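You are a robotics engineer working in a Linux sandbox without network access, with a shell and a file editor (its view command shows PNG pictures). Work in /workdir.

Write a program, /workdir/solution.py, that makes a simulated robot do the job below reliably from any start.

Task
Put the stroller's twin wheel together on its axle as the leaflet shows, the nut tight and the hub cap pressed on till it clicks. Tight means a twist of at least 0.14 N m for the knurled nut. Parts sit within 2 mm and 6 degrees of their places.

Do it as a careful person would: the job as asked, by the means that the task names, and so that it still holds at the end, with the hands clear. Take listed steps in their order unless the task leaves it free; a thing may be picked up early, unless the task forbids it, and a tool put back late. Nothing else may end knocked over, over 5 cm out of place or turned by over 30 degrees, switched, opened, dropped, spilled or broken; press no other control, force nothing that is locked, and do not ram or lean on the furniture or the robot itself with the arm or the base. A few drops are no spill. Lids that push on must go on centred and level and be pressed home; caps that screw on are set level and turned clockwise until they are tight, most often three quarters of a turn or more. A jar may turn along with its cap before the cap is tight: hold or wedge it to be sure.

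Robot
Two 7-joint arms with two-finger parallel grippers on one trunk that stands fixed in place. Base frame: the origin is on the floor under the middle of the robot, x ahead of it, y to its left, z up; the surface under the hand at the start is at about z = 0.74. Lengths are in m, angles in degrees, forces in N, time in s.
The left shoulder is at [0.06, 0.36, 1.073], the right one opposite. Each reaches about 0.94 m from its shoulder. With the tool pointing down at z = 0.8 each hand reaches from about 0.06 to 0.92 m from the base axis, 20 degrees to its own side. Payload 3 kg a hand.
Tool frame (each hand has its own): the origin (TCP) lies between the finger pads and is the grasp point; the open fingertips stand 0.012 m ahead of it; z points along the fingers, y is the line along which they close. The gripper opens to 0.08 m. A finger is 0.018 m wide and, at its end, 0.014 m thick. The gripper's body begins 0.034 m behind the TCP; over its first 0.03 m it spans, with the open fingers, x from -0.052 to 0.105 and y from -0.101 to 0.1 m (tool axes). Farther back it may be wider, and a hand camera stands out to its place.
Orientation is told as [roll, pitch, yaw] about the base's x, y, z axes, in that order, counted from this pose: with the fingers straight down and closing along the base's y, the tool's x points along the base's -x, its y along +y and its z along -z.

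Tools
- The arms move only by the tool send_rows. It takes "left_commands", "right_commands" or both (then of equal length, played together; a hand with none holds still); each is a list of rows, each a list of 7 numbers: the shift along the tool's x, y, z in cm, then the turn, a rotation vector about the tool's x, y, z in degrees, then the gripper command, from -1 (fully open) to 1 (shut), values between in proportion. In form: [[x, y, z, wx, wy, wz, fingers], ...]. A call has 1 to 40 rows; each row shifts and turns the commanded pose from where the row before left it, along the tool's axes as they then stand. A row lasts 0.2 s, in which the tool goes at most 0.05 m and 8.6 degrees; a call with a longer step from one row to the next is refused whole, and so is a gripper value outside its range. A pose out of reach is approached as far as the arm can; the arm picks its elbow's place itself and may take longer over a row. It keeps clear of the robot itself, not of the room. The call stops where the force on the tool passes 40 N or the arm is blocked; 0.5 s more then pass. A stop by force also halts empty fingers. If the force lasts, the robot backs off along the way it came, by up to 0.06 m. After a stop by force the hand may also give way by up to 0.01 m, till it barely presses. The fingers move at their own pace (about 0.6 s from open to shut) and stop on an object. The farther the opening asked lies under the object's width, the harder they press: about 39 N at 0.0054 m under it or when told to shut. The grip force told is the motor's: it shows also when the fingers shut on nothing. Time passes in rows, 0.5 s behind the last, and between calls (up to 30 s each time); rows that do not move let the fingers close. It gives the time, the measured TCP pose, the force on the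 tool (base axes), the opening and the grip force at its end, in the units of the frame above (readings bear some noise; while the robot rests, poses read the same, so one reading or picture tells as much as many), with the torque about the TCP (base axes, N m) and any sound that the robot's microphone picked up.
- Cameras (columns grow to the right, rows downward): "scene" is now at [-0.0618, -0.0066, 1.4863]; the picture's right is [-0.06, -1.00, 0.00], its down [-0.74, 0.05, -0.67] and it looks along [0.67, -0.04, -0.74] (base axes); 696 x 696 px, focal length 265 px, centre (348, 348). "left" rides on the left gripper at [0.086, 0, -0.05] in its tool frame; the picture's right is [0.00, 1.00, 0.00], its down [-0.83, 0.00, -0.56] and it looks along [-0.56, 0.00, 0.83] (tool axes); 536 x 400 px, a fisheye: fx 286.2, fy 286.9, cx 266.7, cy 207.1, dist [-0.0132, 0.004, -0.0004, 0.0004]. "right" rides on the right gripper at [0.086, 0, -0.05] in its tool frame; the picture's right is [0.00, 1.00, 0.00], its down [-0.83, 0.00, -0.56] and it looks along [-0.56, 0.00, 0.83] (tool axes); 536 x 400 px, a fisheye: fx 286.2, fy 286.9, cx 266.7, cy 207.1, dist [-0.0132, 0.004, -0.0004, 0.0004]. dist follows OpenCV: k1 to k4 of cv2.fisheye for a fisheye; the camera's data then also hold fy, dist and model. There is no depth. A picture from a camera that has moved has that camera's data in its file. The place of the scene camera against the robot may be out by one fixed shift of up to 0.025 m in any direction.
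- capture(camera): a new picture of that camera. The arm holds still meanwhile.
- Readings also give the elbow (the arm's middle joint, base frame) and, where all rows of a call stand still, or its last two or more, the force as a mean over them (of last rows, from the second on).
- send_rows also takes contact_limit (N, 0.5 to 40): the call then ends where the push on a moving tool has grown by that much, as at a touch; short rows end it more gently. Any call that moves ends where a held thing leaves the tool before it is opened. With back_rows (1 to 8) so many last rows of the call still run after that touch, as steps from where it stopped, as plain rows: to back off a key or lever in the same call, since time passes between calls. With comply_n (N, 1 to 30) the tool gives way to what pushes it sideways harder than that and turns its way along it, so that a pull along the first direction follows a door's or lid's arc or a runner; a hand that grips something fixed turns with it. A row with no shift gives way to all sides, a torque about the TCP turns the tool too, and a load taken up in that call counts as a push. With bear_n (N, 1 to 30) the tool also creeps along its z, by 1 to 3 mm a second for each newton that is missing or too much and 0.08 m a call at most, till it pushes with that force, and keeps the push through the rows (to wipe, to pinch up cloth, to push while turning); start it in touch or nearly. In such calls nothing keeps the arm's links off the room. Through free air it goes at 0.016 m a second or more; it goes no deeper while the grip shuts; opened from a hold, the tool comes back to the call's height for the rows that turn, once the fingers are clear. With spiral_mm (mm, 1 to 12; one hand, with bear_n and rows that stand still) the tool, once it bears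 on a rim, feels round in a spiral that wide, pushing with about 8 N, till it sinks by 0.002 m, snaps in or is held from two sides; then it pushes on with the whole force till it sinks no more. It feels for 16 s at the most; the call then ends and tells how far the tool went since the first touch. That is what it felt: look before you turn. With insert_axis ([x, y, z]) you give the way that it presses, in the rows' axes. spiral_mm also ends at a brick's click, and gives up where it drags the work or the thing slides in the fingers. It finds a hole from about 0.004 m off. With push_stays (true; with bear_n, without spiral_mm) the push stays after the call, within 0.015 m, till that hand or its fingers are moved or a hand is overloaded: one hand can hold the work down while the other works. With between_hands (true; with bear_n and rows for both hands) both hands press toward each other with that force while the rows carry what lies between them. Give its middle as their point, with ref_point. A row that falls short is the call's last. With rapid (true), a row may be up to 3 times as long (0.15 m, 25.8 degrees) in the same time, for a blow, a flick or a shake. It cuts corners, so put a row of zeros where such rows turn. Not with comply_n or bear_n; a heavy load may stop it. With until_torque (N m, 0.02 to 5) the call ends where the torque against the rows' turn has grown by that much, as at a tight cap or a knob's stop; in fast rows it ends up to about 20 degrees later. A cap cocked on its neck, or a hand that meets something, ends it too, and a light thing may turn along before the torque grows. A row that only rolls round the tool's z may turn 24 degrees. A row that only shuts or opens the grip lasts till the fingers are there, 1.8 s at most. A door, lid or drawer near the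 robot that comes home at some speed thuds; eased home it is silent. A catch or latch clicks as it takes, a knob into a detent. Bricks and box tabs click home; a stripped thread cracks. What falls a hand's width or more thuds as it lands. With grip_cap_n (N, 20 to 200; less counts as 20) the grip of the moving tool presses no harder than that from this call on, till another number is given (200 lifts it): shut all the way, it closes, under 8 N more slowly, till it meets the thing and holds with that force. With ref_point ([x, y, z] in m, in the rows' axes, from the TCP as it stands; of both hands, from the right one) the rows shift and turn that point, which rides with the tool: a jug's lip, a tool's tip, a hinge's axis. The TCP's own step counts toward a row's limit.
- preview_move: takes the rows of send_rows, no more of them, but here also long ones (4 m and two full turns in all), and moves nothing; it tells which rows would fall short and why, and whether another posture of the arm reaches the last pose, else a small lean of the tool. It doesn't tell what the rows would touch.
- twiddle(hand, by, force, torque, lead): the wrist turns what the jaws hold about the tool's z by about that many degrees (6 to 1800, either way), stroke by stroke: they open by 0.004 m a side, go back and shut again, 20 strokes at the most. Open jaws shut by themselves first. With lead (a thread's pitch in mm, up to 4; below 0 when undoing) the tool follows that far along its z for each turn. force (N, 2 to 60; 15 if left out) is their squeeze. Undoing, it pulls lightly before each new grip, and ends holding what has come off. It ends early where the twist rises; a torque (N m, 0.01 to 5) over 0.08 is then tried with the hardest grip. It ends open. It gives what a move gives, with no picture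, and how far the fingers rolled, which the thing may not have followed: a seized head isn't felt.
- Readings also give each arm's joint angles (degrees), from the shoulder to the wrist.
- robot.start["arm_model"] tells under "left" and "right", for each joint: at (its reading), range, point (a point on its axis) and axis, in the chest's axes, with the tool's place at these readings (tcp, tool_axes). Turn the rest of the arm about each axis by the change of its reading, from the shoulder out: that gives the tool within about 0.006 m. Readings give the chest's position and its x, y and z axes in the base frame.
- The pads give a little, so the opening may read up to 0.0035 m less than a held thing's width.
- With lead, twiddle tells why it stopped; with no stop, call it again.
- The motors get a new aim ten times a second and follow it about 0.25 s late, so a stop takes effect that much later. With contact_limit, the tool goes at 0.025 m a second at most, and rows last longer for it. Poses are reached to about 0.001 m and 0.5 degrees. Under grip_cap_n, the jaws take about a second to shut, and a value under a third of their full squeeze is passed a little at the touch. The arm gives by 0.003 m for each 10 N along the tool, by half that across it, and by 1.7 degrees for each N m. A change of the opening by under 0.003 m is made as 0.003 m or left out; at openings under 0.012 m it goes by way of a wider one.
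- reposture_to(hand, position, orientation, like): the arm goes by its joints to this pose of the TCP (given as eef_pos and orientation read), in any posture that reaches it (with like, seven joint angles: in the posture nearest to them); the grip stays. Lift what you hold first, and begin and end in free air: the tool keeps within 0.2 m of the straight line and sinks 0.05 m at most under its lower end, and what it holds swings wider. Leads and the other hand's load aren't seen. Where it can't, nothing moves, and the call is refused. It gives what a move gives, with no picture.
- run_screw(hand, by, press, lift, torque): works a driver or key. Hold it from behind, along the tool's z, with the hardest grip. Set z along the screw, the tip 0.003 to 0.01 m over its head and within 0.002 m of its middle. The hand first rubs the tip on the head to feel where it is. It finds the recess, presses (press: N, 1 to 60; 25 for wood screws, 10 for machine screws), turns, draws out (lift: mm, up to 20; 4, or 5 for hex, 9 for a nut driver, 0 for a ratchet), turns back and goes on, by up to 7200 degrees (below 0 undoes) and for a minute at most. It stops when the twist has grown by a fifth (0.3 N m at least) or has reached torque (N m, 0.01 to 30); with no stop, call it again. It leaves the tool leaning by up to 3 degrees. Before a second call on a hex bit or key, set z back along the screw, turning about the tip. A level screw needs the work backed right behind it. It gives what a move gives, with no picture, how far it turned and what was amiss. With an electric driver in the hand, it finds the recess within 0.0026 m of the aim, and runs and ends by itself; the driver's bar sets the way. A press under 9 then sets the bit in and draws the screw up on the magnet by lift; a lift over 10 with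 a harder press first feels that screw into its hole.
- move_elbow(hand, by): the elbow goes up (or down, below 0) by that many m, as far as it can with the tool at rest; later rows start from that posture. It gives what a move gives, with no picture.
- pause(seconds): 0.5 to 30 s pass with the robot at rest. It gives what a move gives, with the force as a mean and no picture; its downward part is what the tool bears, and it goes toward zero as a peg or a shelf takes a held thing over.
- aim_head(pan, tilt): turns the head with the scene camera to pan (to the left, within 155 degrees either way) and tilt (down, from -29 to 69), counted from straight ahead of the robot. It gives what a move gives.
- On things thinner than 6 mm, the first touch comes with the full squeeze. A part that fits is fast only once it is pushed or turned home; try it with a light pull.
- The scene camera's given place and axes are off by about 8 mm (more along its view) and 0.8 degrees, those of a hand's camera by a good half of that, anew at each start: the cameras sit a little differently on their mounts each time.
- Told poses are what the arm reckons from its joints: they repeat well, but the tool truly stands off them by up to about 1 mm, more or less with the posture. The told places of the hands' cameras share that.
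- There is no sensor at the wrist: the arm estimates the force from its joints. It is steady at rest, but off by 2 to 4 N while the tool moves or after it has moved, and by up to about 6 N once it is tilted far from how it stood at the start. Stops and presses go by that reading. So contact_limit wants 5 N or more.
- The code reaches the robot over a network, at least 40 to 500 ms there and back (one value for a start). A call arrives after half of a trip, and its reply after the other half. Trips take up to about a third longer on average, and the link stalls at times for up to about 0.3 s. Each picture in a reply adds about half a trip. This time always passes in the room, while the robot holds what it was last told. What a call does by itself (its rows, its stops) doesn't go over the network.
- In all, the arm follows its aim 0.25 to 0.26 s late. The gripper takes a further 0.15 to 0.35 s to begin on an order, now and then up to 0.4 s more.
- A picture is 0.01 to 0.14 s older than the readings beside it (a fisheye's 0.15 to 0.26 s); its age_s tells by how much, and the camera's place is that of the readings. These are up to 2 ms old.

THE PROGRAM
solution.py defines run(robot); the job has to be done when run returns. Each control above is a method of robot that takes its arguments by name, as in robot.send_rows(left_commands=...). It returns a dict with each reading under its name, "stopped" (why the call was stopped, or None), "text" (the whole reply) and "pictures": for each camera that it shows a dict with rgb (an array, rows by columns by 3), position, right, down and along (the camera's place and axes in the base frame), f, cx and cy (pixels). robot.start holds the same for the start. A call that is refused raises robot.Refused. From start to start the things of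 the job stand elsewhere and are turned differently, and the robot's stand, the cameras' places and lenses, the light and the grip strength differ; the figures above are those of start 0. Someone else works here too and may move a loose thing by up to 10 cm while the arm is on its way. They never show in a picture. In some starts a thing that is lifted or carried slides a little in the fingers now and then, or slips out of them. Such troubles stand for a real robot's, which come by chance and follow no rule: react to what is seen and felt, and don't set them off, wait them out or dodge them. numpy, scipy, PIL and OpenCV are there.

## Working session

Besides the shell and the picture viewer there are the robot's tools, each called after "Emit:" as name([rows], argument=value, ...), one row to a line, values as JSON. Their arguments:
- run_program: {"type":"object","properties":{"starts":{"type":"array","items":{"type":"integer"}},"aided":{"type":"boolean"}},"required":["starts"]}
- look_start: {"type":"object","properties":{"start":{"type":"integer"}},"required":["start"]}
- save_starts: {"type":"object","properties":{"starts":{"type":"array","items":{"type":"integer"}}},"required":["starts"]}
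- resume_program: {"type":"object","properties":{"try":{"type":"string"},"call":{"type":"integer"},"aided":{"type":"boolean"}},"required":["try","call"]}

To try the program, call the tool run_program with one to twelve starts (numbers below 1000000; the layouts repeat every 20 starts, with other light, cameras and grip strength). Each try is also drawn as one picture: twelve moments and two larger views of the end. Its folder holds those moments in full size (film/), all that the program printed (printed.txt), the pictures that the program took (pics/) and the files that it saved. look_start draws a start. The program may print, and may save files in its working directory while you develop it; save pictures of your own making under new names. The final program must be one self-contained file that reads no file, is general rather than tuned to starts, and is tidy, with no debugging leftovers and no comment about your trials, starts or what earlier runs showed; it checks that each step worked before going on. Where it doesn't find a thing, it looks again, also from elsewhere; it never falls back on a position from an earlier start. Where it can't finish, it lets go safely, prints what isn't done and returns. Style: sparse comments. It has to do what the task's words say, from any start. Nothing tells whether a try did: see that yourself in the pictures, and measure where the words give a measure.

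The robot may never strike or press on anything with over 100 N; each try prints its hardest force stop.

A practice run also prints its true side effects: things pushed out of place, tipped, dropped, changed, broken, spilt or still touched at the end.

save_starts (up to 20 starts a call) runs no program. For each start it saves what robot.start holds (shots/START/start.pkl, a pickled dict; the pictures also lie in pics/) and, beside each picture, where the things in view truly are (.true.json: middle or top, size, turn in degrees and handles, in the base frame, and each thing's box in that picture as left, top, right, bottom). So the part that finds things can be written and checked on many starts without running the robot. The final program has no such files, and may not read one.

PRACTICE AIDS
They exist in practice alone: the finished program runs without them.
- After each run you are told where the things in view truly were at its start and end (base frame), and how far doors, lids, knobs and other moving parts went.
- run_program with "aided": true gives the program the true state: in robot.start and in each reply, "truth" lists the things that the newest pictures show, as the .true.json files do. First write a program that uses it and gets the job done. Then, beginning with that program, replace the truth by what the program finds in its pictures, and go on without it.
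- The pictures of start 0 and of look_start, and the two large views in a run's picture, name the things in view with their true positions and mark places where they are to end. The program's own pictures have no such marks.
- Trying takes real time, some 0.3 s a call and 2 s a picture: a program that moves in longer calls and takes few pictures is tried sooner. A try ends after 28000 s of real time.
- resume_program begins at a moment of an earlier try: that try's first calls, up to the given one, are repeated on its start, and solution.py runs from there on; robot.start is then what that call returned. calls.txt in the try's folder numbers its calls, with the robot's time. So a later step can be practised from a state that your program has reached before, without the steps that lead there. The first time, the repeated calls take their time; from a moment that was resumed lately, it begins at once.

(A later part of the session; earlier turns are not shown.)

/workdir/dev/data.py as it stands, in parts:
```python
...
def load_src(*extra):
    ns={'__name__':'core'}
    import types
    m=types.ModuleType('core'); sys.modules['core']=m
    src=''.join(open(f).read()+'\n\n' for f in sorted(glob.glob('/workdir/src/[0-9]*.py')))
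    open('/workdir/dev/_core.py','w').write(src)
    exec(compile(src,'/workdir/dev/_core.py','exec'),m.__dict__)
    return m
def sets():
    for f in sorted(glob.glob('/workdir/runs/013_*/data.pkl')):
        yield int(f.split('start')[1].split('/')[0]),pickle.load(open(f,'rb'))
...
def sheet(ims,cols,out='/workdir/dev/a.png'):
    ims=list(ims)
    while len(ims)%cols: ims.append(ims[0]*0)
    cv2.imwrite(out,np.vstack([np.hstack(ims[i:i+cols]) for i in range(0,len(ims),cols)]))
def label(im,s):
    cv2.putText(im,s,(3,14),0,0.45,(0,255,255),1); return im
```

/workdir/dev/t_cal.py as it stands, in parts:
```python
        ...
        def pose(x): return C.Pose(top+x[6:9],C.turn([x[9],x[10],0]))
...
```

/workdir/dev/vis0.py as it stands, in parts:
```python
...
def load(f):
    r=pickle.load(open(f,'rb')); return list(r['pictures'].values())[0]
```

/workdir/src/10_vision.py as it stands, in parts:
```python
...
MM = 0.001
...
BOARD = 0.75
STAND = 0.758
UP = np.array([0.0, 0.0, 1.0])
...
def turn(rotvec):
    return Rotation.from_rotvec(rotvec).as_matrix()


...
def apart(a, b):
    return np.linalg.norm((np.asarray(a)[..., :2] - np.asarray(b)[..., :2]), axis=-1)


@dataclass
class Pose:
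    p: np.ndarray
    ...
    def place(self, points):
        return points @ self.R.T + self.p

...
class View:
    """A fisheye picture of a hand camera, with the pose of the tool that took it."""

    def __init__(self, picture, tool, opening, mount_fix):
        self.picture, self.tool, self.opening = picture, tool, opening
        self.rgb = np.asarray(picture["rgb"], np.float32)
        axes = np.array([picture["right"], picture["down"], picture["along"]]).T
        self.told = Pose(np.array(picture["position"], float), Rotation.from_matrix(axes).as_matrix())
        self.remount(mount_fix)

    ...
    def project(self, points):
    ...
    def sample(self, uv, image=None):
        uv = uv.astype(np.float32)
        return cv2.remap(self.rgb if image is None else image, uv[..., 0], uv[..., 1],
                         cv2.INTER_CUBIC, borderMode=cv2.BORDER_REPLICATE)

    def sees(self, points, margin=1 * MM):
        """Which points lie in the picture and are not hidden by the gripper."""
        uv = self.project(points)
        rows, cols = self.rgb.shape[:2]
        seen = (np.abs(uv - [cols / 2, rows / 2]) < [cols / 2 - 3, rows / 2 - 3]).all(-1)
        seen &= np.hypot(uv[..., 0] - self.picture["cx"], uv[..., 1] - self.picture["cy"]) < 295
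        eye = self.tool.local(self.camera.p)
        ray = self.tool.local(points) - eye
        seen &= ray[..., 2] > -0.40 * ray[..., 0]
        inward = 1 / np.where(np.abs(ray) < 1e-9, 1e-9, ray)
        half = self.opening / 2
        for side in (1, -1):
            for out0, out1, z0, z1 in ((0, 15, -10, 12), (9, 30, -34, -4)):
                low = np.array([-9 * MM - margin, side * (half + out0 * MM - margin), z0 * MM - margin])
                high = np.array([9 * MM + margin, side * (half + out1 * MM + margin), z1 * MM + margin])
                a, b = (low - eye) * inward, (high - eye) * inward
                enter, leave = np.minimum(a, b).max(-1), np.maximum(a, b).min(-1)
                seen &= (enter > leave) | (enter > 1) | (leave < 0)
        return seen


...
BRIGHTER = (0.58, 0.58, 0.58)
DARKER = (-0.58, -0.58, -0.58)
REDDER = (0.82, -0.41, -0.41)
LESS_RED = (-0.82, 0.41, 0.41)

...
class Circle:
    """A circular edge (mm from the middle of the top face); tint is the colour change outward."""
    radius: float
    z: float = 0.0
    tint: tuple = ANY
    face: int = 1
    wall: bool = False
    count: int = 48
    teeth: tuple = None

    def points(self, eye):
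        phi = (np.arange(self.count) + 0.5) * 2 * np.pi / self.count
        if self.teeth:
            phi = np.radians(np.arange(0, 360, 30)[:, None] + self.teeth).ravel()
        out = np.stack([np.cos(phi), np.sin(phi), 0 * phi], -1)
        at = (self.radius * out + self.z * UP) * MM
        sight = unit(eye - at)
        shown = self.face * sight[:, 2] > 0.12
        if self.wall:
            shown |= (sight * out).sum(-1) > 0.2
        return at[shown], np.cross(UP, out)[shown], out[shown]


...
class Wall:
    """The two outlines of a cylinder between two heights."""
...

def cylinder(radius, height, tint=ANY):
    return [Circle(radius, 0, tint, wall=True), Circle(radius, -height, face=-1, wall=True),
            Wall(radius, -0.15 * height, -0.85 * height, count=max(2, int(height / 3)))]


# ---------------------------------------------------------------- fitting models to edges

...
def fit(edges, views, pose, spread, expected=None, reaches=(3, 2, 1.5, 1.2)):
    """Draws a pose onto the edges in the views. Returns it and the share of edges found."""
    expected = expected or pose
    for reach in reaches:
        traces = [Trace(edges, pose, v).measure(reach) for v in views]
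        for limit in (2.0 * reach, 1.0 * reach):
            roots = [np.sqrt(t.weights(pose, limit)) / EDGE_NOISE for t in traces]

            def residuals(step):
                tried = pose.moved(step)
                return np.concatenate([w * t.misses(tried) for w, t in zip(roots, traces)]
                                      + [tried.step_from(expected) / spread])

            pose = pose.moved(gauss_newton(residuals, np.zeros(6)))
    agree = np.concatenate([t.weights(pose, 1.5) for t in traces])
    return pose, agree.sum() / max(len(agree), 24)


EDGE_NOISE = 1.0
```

```bash
cd /workdir && python3 - <<'E'
s=open('src/10_vision.py').read()
a=s.index('@dataclass\nclass Line:'); b=s.index('def cylinder(')
s=s[:a]+s[b:]
s=s.replace('''    count: int = 48
    teeth: tuple = None
''','''    count: int = 48
''').replace('''        if self.teeth:
            phi = np.radians(np.arange(0, 360, 30)[:, None] + self.teeth).ravel()
''','')
a=s.index('def cylinder('); b=s.index('# ---------------------------------------------------------------- fitting')
s=s[:a]+'''def sides(radius, height):
    """The outline of a cylinder below its top face."""
    return [Circle(radius, -height, face=-1, wall=True),
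            Wall(radius, -0.15 * height, -0.85 * height, count=max(2, int(height / 3)))]


@dataclass(eq=False)
class Kind:
    """A kind of part. Its frame lies in the middle of its top face; bands are its colours by radius."""
    name: str
    count: int
    radius: float
    height: float
    width: float
    depth: float
    edges: list
    bands: list
    rests_on: float = BOARD


RIM = Circle(56, -1.2, BRIGHTER, count=96)
ROD = Wall(4, 85, 20, count=16)
ROD_LENGTH = 88 * MM
WHEEL_BANDS = [("dark", 51.5, 55, 0.5), ("pale", 58, 66, 0.5), ("pale", 30, 54, -0.5)]

AXLE = Kind("axle wheel", 1, 70 * MM, 26 * MM, 8 * MM, 22 * MM, [RIM], WHEEL_BANDS)
WHEEL = Kind("loose wheel", 1, 70 * MM, 26 * MM, 34.5 * MM, 6.5 * MM, [RIM], WHEEL_BANDS)
RING = Kind("brake ring", 1, 26 * MM, 8 * MM, 51 * MM, 6.5 * MM,
            [Circle(21.1, 0, LESS_RED, count=60), Circle(4.4, 0, BRIGHTER, count=24)],
            [("red", 6, 19, 1), ("red", 29, 34, -1)])
WASHER = Kind("washer", 3, 10.5 * MM, 3 * MM, 20 * MM, 6 * MM,
              [Circle(10.5, 0, DARKER), Circle(4.5, 0, BRIGHTER, count=24)],
              [("pale", 5.5, 9, 1), ("pale", 12, 15, -1), ("pale", 0, 2.5, -0.5), ("dark", 0, 2.5, -0.3)], STAND)
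BEARING = Kind("bearing", 2, 11 * MM, 7 * MM, 21 * MM, 8 * MM,
               [Circle(9.35, 0.5, COOLER), Circle(5.95, 0.5, WARMER, count=32)],
               [("seal", 6.5, 9, 1), ("seal", 12, 16, -1), ("seal", 0, 4, -0.5)], STAND)
SPACER = Kind("spacer sleeve", 1, 7 * MM, 22 * MM, 13 * MM, 12 * MM,
              [Circle(6.8, -0.3, wall=True, count=32), Circle(4.25, 0, BRIGHTER, count=24),
               Circle(4.25, -22, BRIGHTER, face=-1, count=24), *sides(6.9, 21.6)],
              [("brass", 0, 6.5, 1.3), ("brass", 18, 24, -1)])
BRACKET = Kind("leg bracket", 1, 19 * MM, 32 * MM, 37.5 * MM, 9 * MM,
               [Circle(18.9, 0.4), Circle(11.15, 0, BRIGHTER), Circle(8, -5.5, count=24)],
               [("red", 0, 9, 1), ("red", 22, 28, -1)])
NUT = Kind("knurled nut", 1, 14 * MM, 12 * MM, 27 * MM, 9 * MM,
           [Circle(13.55, 0), Circle(4.4, -0.3, BRIGHTER, count=24)],
           [("grey", 6.5, 11.5, 0.7), ("dark", 0, 2.5, 0.3), ("grey", 17, 21, -1)])
CAP = Kind("hub cap", 1, 22 * MM, 29 * MM, 43 * MM, 14 * MM,
           [Circle(21.7, -0.3, wall=True), *sides(22, 29)],
           [("pale", 0, 17, 1), ("pale", 29, 35, -0.8), ("dark", 0, 17, -2)])
PEDAL = 81 * MM


'''+s[b:]
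s=s.replace('''REDDER = (0.82, -0.41, -0.41)
''','''WARMER = (0.7, 0.0, -0.7)
COOLER = (-0.7, 0.0, 0.7)
''')
s=s.replace('''EDGE_NOISE = 1.0
''','').replace(" / EDGE_NOISE","")
s=s.replace('''    def __init__(self, picture, tool, opening, mount_fix):
        self.picture, self.tool, self.opening = picture, tool, opening
''','''    def __init__(self, picture, tool, opening, mount_fix, cast=None):
        self.picture, self.tool, self.opening, self.cast = picture, tool, opening, cast
''')
s=s.replace('''    def sees(self, points, margin=1 * MM):''','''    def along_sight(self, point, z):
        """The point at height z that looks the same as the given one."""
        ray = point - self.camera.p
        return self.camera.p + ray * (z - self.camera.p[2]) / ray[2]

    def sees(self, points, margin=1 * MM):''')
open('src/10_vision.py','w').write(s)
E
cat > src/20_find.py <<'E'
# ---------------------------------------------------------------- finding things by colour

def ramp(value, zero, one):
    return np.clip((value - zero) / (one - zero), 0, 1)


def tones(rgb):
    """Warmth, rosiness and lightness of colours."""
    r, g, b = np.moveaxis(np.log(rgb.clip(0) + 8), -1, 0)
    return np.stack([(r - b) / 2, r + b - 2 * g, (r + g + b) / 3], -1)


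def colour_cast(views):
    """A camera's tones of a neutral grey, taken from the blue board."""
    seen = np.concatenate([tones(v.rgb[:280:4, ::4]).reshape(-1, 3) for v in views])
    blue = seen[(seen[:, 0] < -0.07) & (seen[:, 2] > 4.0)]
    return np.median(blue, 0) + [0.20, 0.01, 0] if len(blue) > 200 else np.array([0.02, 0.02, 4.65])


def colours(rgb, cast):
    warm, rosy, light = np.moveaxis(tones(rgb) - cast.astype(np.float32), -1, 0)
    neutral = ramp(np.abs(warm), 0.15, 0.08) * ramp(np.abs(rosy), 0.2, 0.1)
    red, brass = ramp(rosy, 0.35, 0.6), ramp(rosy, -0.35, -0.6)
    wood = ramp(warm, 0.12, 0.2) * ramp(warm, 0.62, 0.52) * ramp(rosy, -0.03, -0.09) * (1 - brass)
    return {"red": red, "brass": brass, "wood": wood,
            "board": ramp(warm, -0.09, -0.14) * ramp(light, -1.3, -1.0),
            "seal": ramp(warm, 0.05, 0.15) * (1 - wood) * (1 - red) * (1 - brass),
            "grey": neutral * ramp(light, -0.75, -0.5),
            "pale": neutral * ramp(light, -0.4, -0.1),
            "dark": ramp(light, -0.35, -0.65)}


class Grid:
    """A raster over the table: rows run along x and columns along y."""

    def __init__(self, low, high, cell):
        self.low, self.cell = np.array(low, float), cell
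        self.shape = tuple(((np.array(high) - self.low) / cell).astype(int) + 1)

    def points(self, z):
        xy = np.moveaxis(np.indices(self.shape), 0, -1) * self.cell + self.low
        return np.dstack([xy, np.full(self.shape, z)])

    def index(self, points):
        cells = np.rint((points[..., :2] - self.low) / self.cell).astype(int)
        return cells[..., 0].clip(0, self.shape[0] - 1), cells[..., 1].clip(0, self.shape[1] - 1)

    def top_view(self, view, z):
        """The colour classes as they would lie at height z, and where they are seen."""
        points = self.points(z)
        seen = view.sees(points[::3, ::3], margin=4 * MM).repeat(3, 0).repeat(3, 1)
        return colours(view.sample(view.project(points)), view.cast), seen[:self.shape[0], :self.shape[1]]

    def band(self, inner, outer):
        n = int(outer * MM / self.cell) + 1
        r = np.hypot(*np.mgrid[-n:n + 1, -n:n + 1]) * self.cell / MM
        soft = self.cell / MM / 2
        kernel = ramp(r, outer + soft, outer - soft) * (ramp(r, inner - soft, inner + soft) if inner else 1)
        return (kernel / kernel.sum()).astype(np.float32)


WORK_LOW, WORK_HIGH = np.array([0.25, -0.62]), np.array([1.05, 0.62])


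@dataclass(eq=False)
class Thing:
    kind: Kind
    pose: Pose
    score: float = 0.0
    view: View = None

    @property
    def middle(self):
        return self.pose.place(-self.kind.height / 2 * UP)


def sightings(kind, view, around=None, span=0.14):
    """The places in a view whose colours suit a kind of part, the best first."""
    centre, span = (view.camera.p, 0.42) if around is None else (around, span + kind.radius)
    low, high = np.maximum(centre[:2] - span, WORK_LOW), np.minimum(centre[:2] + span, WORK_HIGH)
    grid = Grid(low, np.maximum(high, low + 0.05), 1.3 * MM if kind.radius < 15 * MM else 2 * MM)
    z = kind.rests_on + kind.height * (0.7 if kind in (SPACER, BRACKET) else 1)
    classes, seen = grid.top_view(view, z)
    seen = seen.astype(np.float32)
    score, cover = 0, 1
    for colour, inner, outer, weight in kind.bands:
        kernel = grid.band(inner, outer)
        shown = cv2.filter2D(seen, -1, kernel, borderType=cv2.BORDER_CONSTANT)
        amount = cv2.filter2D(classes[colour] * seen, -1, kernel, borderType=cv2.BORDER_CONSTANT)
        score, cover = score + weight * amount / np.maximum(shown, 0.3), np.minimum(cover, shown)
    score = cv2.GaussianBlur(score * ramp(cover, 0.45, 0.85), (0, 0), 1.0)
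    size = 2 * int(max(kind.radius, 15 * MM) / grid.cell) + 1
    peaks = (score > 0.25) & (score >= cv2.dilate(score, np.ones((size, size), np.uint8)))
    places = grid.points(z)
    found = [Thing(kind, Pose(places[i, j]), float(score[i, j]), view) for i, j in np.argwhere(peaks)]
    if kind is BRACKET:
        found = [bracket_from_pedal(t, grid, classes["pale"] * seen) for t in found]
    return sorted(found, key=lambda t: -t.score)


def bracket_from_pedal(pedal, grid, pale):
    """Follows the pale bar that leaves the red pedal. The bracket's x axis points at the pedal."""
    yaws = np.radians(np.arange(0, 360, 2))
    along = np.stack([np.cos(yaws), np.sin(yaws)], -1)[:, None, None]
    across = along[..., ::-1] * [-1, 1]
    lengths = np.r_[22:66:4, 98:160:4][:, None, None] * MM

    def amount(offsets):
        at = pedal.pose.p[:2] - lengths * along + np.array(offsets)[:, None] * MM * across
        return pale[grid.index(at)].mean((1, 2))

    bar = amount([-8, -4, 0, 4, 8]) - 0.6 * amount([-30, -24, 24, 30]) - 0.1 * amount([-16, 16])
    best = bar.argmax()
    R = turn(yaws[best] * UP)
    top = pedal.pose.p - PEDAL * R[:, 0]
    top[2] = BOARD + BRACKET.height
    return Thing(BRACKET, Pose(top, R), min(pedal.score + 0.3, 1.0) * bar[best], pedal.view)
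E
cat > dev/t_find.py <<'E'
import sys,time; sys.path.insert(0,'/workdir/dev')
from data import *
C=load_src(); np.set_printoptions(precision=3,suppress=True,linewidth=200)
M=pickle.load(open('dev/mounts.pkl','rb'))
NM={C.WHEEL:('loose wheel','axle wheel'),C.RING:('brake ring',),C.WASHER:('nylon washer',),C.BEARING:('ball bearing',),C.SPACER:('spacer sleeve',),C.BRACKET:('leg bracket',),C.NUT:('knurled nut',),C.CAP:('hub cap',)}
good={k:[] for k in NM}; bad={k:[] for k in NM}; bims=[]; gims=[]
t0=time.time()
for n,d in sets():
    B=[t for t in d['truth'] if t['name']=='blue work board'][0]['centre']
    V=[C.View(v['pic'],C.Pose(*v['pose']),0.08,M[n,v['hand']]) for v in d['views']]
    for h in('left','right'):
        cast=C.colour_cast([w for w,v in zip(V[:4],d['views']) if v['hand']==h])
        for w,v in zip(V,d['views']):
            if v['hand']==h: w.cast=cast
    for i,(w,v) in enumerate(zip(V,d['views'])):
        if v['tag']=='cal' and i%3: continue
        for k,names in NM.items():
            ts=[t for t in v['truth'] if t['name'] in names]
            S=[s for s in C.sightings(k,w) if s.pose.p[0]<B[0]+0.17 and abs(s.pose.p[1]-B[1])<0.48]
            def crop(p,txt):
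                uv=w.project(p); return label(cv2.resize(cv2.getRectSubPix(w.picture['rgb'],(80,80),tuple(map(float,uv))),(160,160))[:,:,::-1].copy(),txt)
            for t in ts:
                c=np.array(t['centre'])
                if not w.sees(c+np.array([[1,0,0],[-1,0,0],[0,1,0],[0,-1,0]])*(0.09 if k is C.BRACKET else k.radius),0.003).all() or C.apart(c,w.camera.p)>1.1*(w.camera.p[2]-.75): continue
                m=[s for s in S if C.apart(s.pose.p,c)<0.025]
                sc=m[0].score if m else 0
                good[k].append((sc,C.apart(m[0].pose.p,c) if m else 0))
                if sc<0.55: gims.append(crop(c,'%s %.2f %d.%d'%(k.name[-5:],sc,n,i)))
            for s in S:
                if all(C.apart(s.pose.p,t['centre'])>0.025 for t in ts) and s.score>0.25:
                    bad[k].append(s.score)
                    if s.score>0.45: bims.append(crop(s.pose.p,'%s %.2f %d.%d'%(k.name[-5:],s.score,n,i)))
for k in NM:
    g=np.array(good[k]); print(k.name,len(g),'score',np.percentile(g[:,0],[0,5,50]),'err',np.percentile(g[:,1],[50,100]),'false',len(bad[k]),np.sort(bad[k])[::-1][:6])
print(time.time()-t0,len(gims),len(bims))
if gims: sheet(gims[:40],10,'dev/a.png')
if bims: sheet(bims[:40],10,'dev/b.png')
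E
export OMP_NUM_THREADS=1; python3 dev/t_find.py
```

```text
loose wheel 77 score [0.64  0.686 0.8  ] err [0.002 0.01 ] false 26 [0.491 0.486 0.436 0.42  0.416 0.415]
brake ring 45 score [0.914 0.935 0.978] err [0.003 0.011] false 75 [0.945 0.897 0.886 0.86  0.858 0.851]
washer 125 score [0.    0.571 0.793] err [0.001 0.003] false 41 [0.471 0.424 0.42  0.407 0.392 0.375]
bearing 63 score [0.423 0.457 0.608] err [0.001 0.004] false 13 [0.294 0.29  0.277 0.275 0.272 0.268]
spacer sleeve 32 score [0.48  0.675 1.002] err [0.005 0.016] false 12 [1.296 1.065 0.971 0.795 0.792 0.441]
leg bracket 30 score [0.588 0.636 0.873] err [0.005 0.019] false 96 [0.6   0.577 0.551 0.542 0.539 0.537]
knurled nut 62 score [0.29  0.465 0.907] err [0.002 0.019] false 56667 [0.828 0.826 0.78  0.757 0.719 0.715]
hub cap 31 score [0.    0.398 0.968] err [0.007 0.016] false 907 [0.832 0.825 0.824 0.816 0.812 0.812]
80.53575396537781 29 758
```

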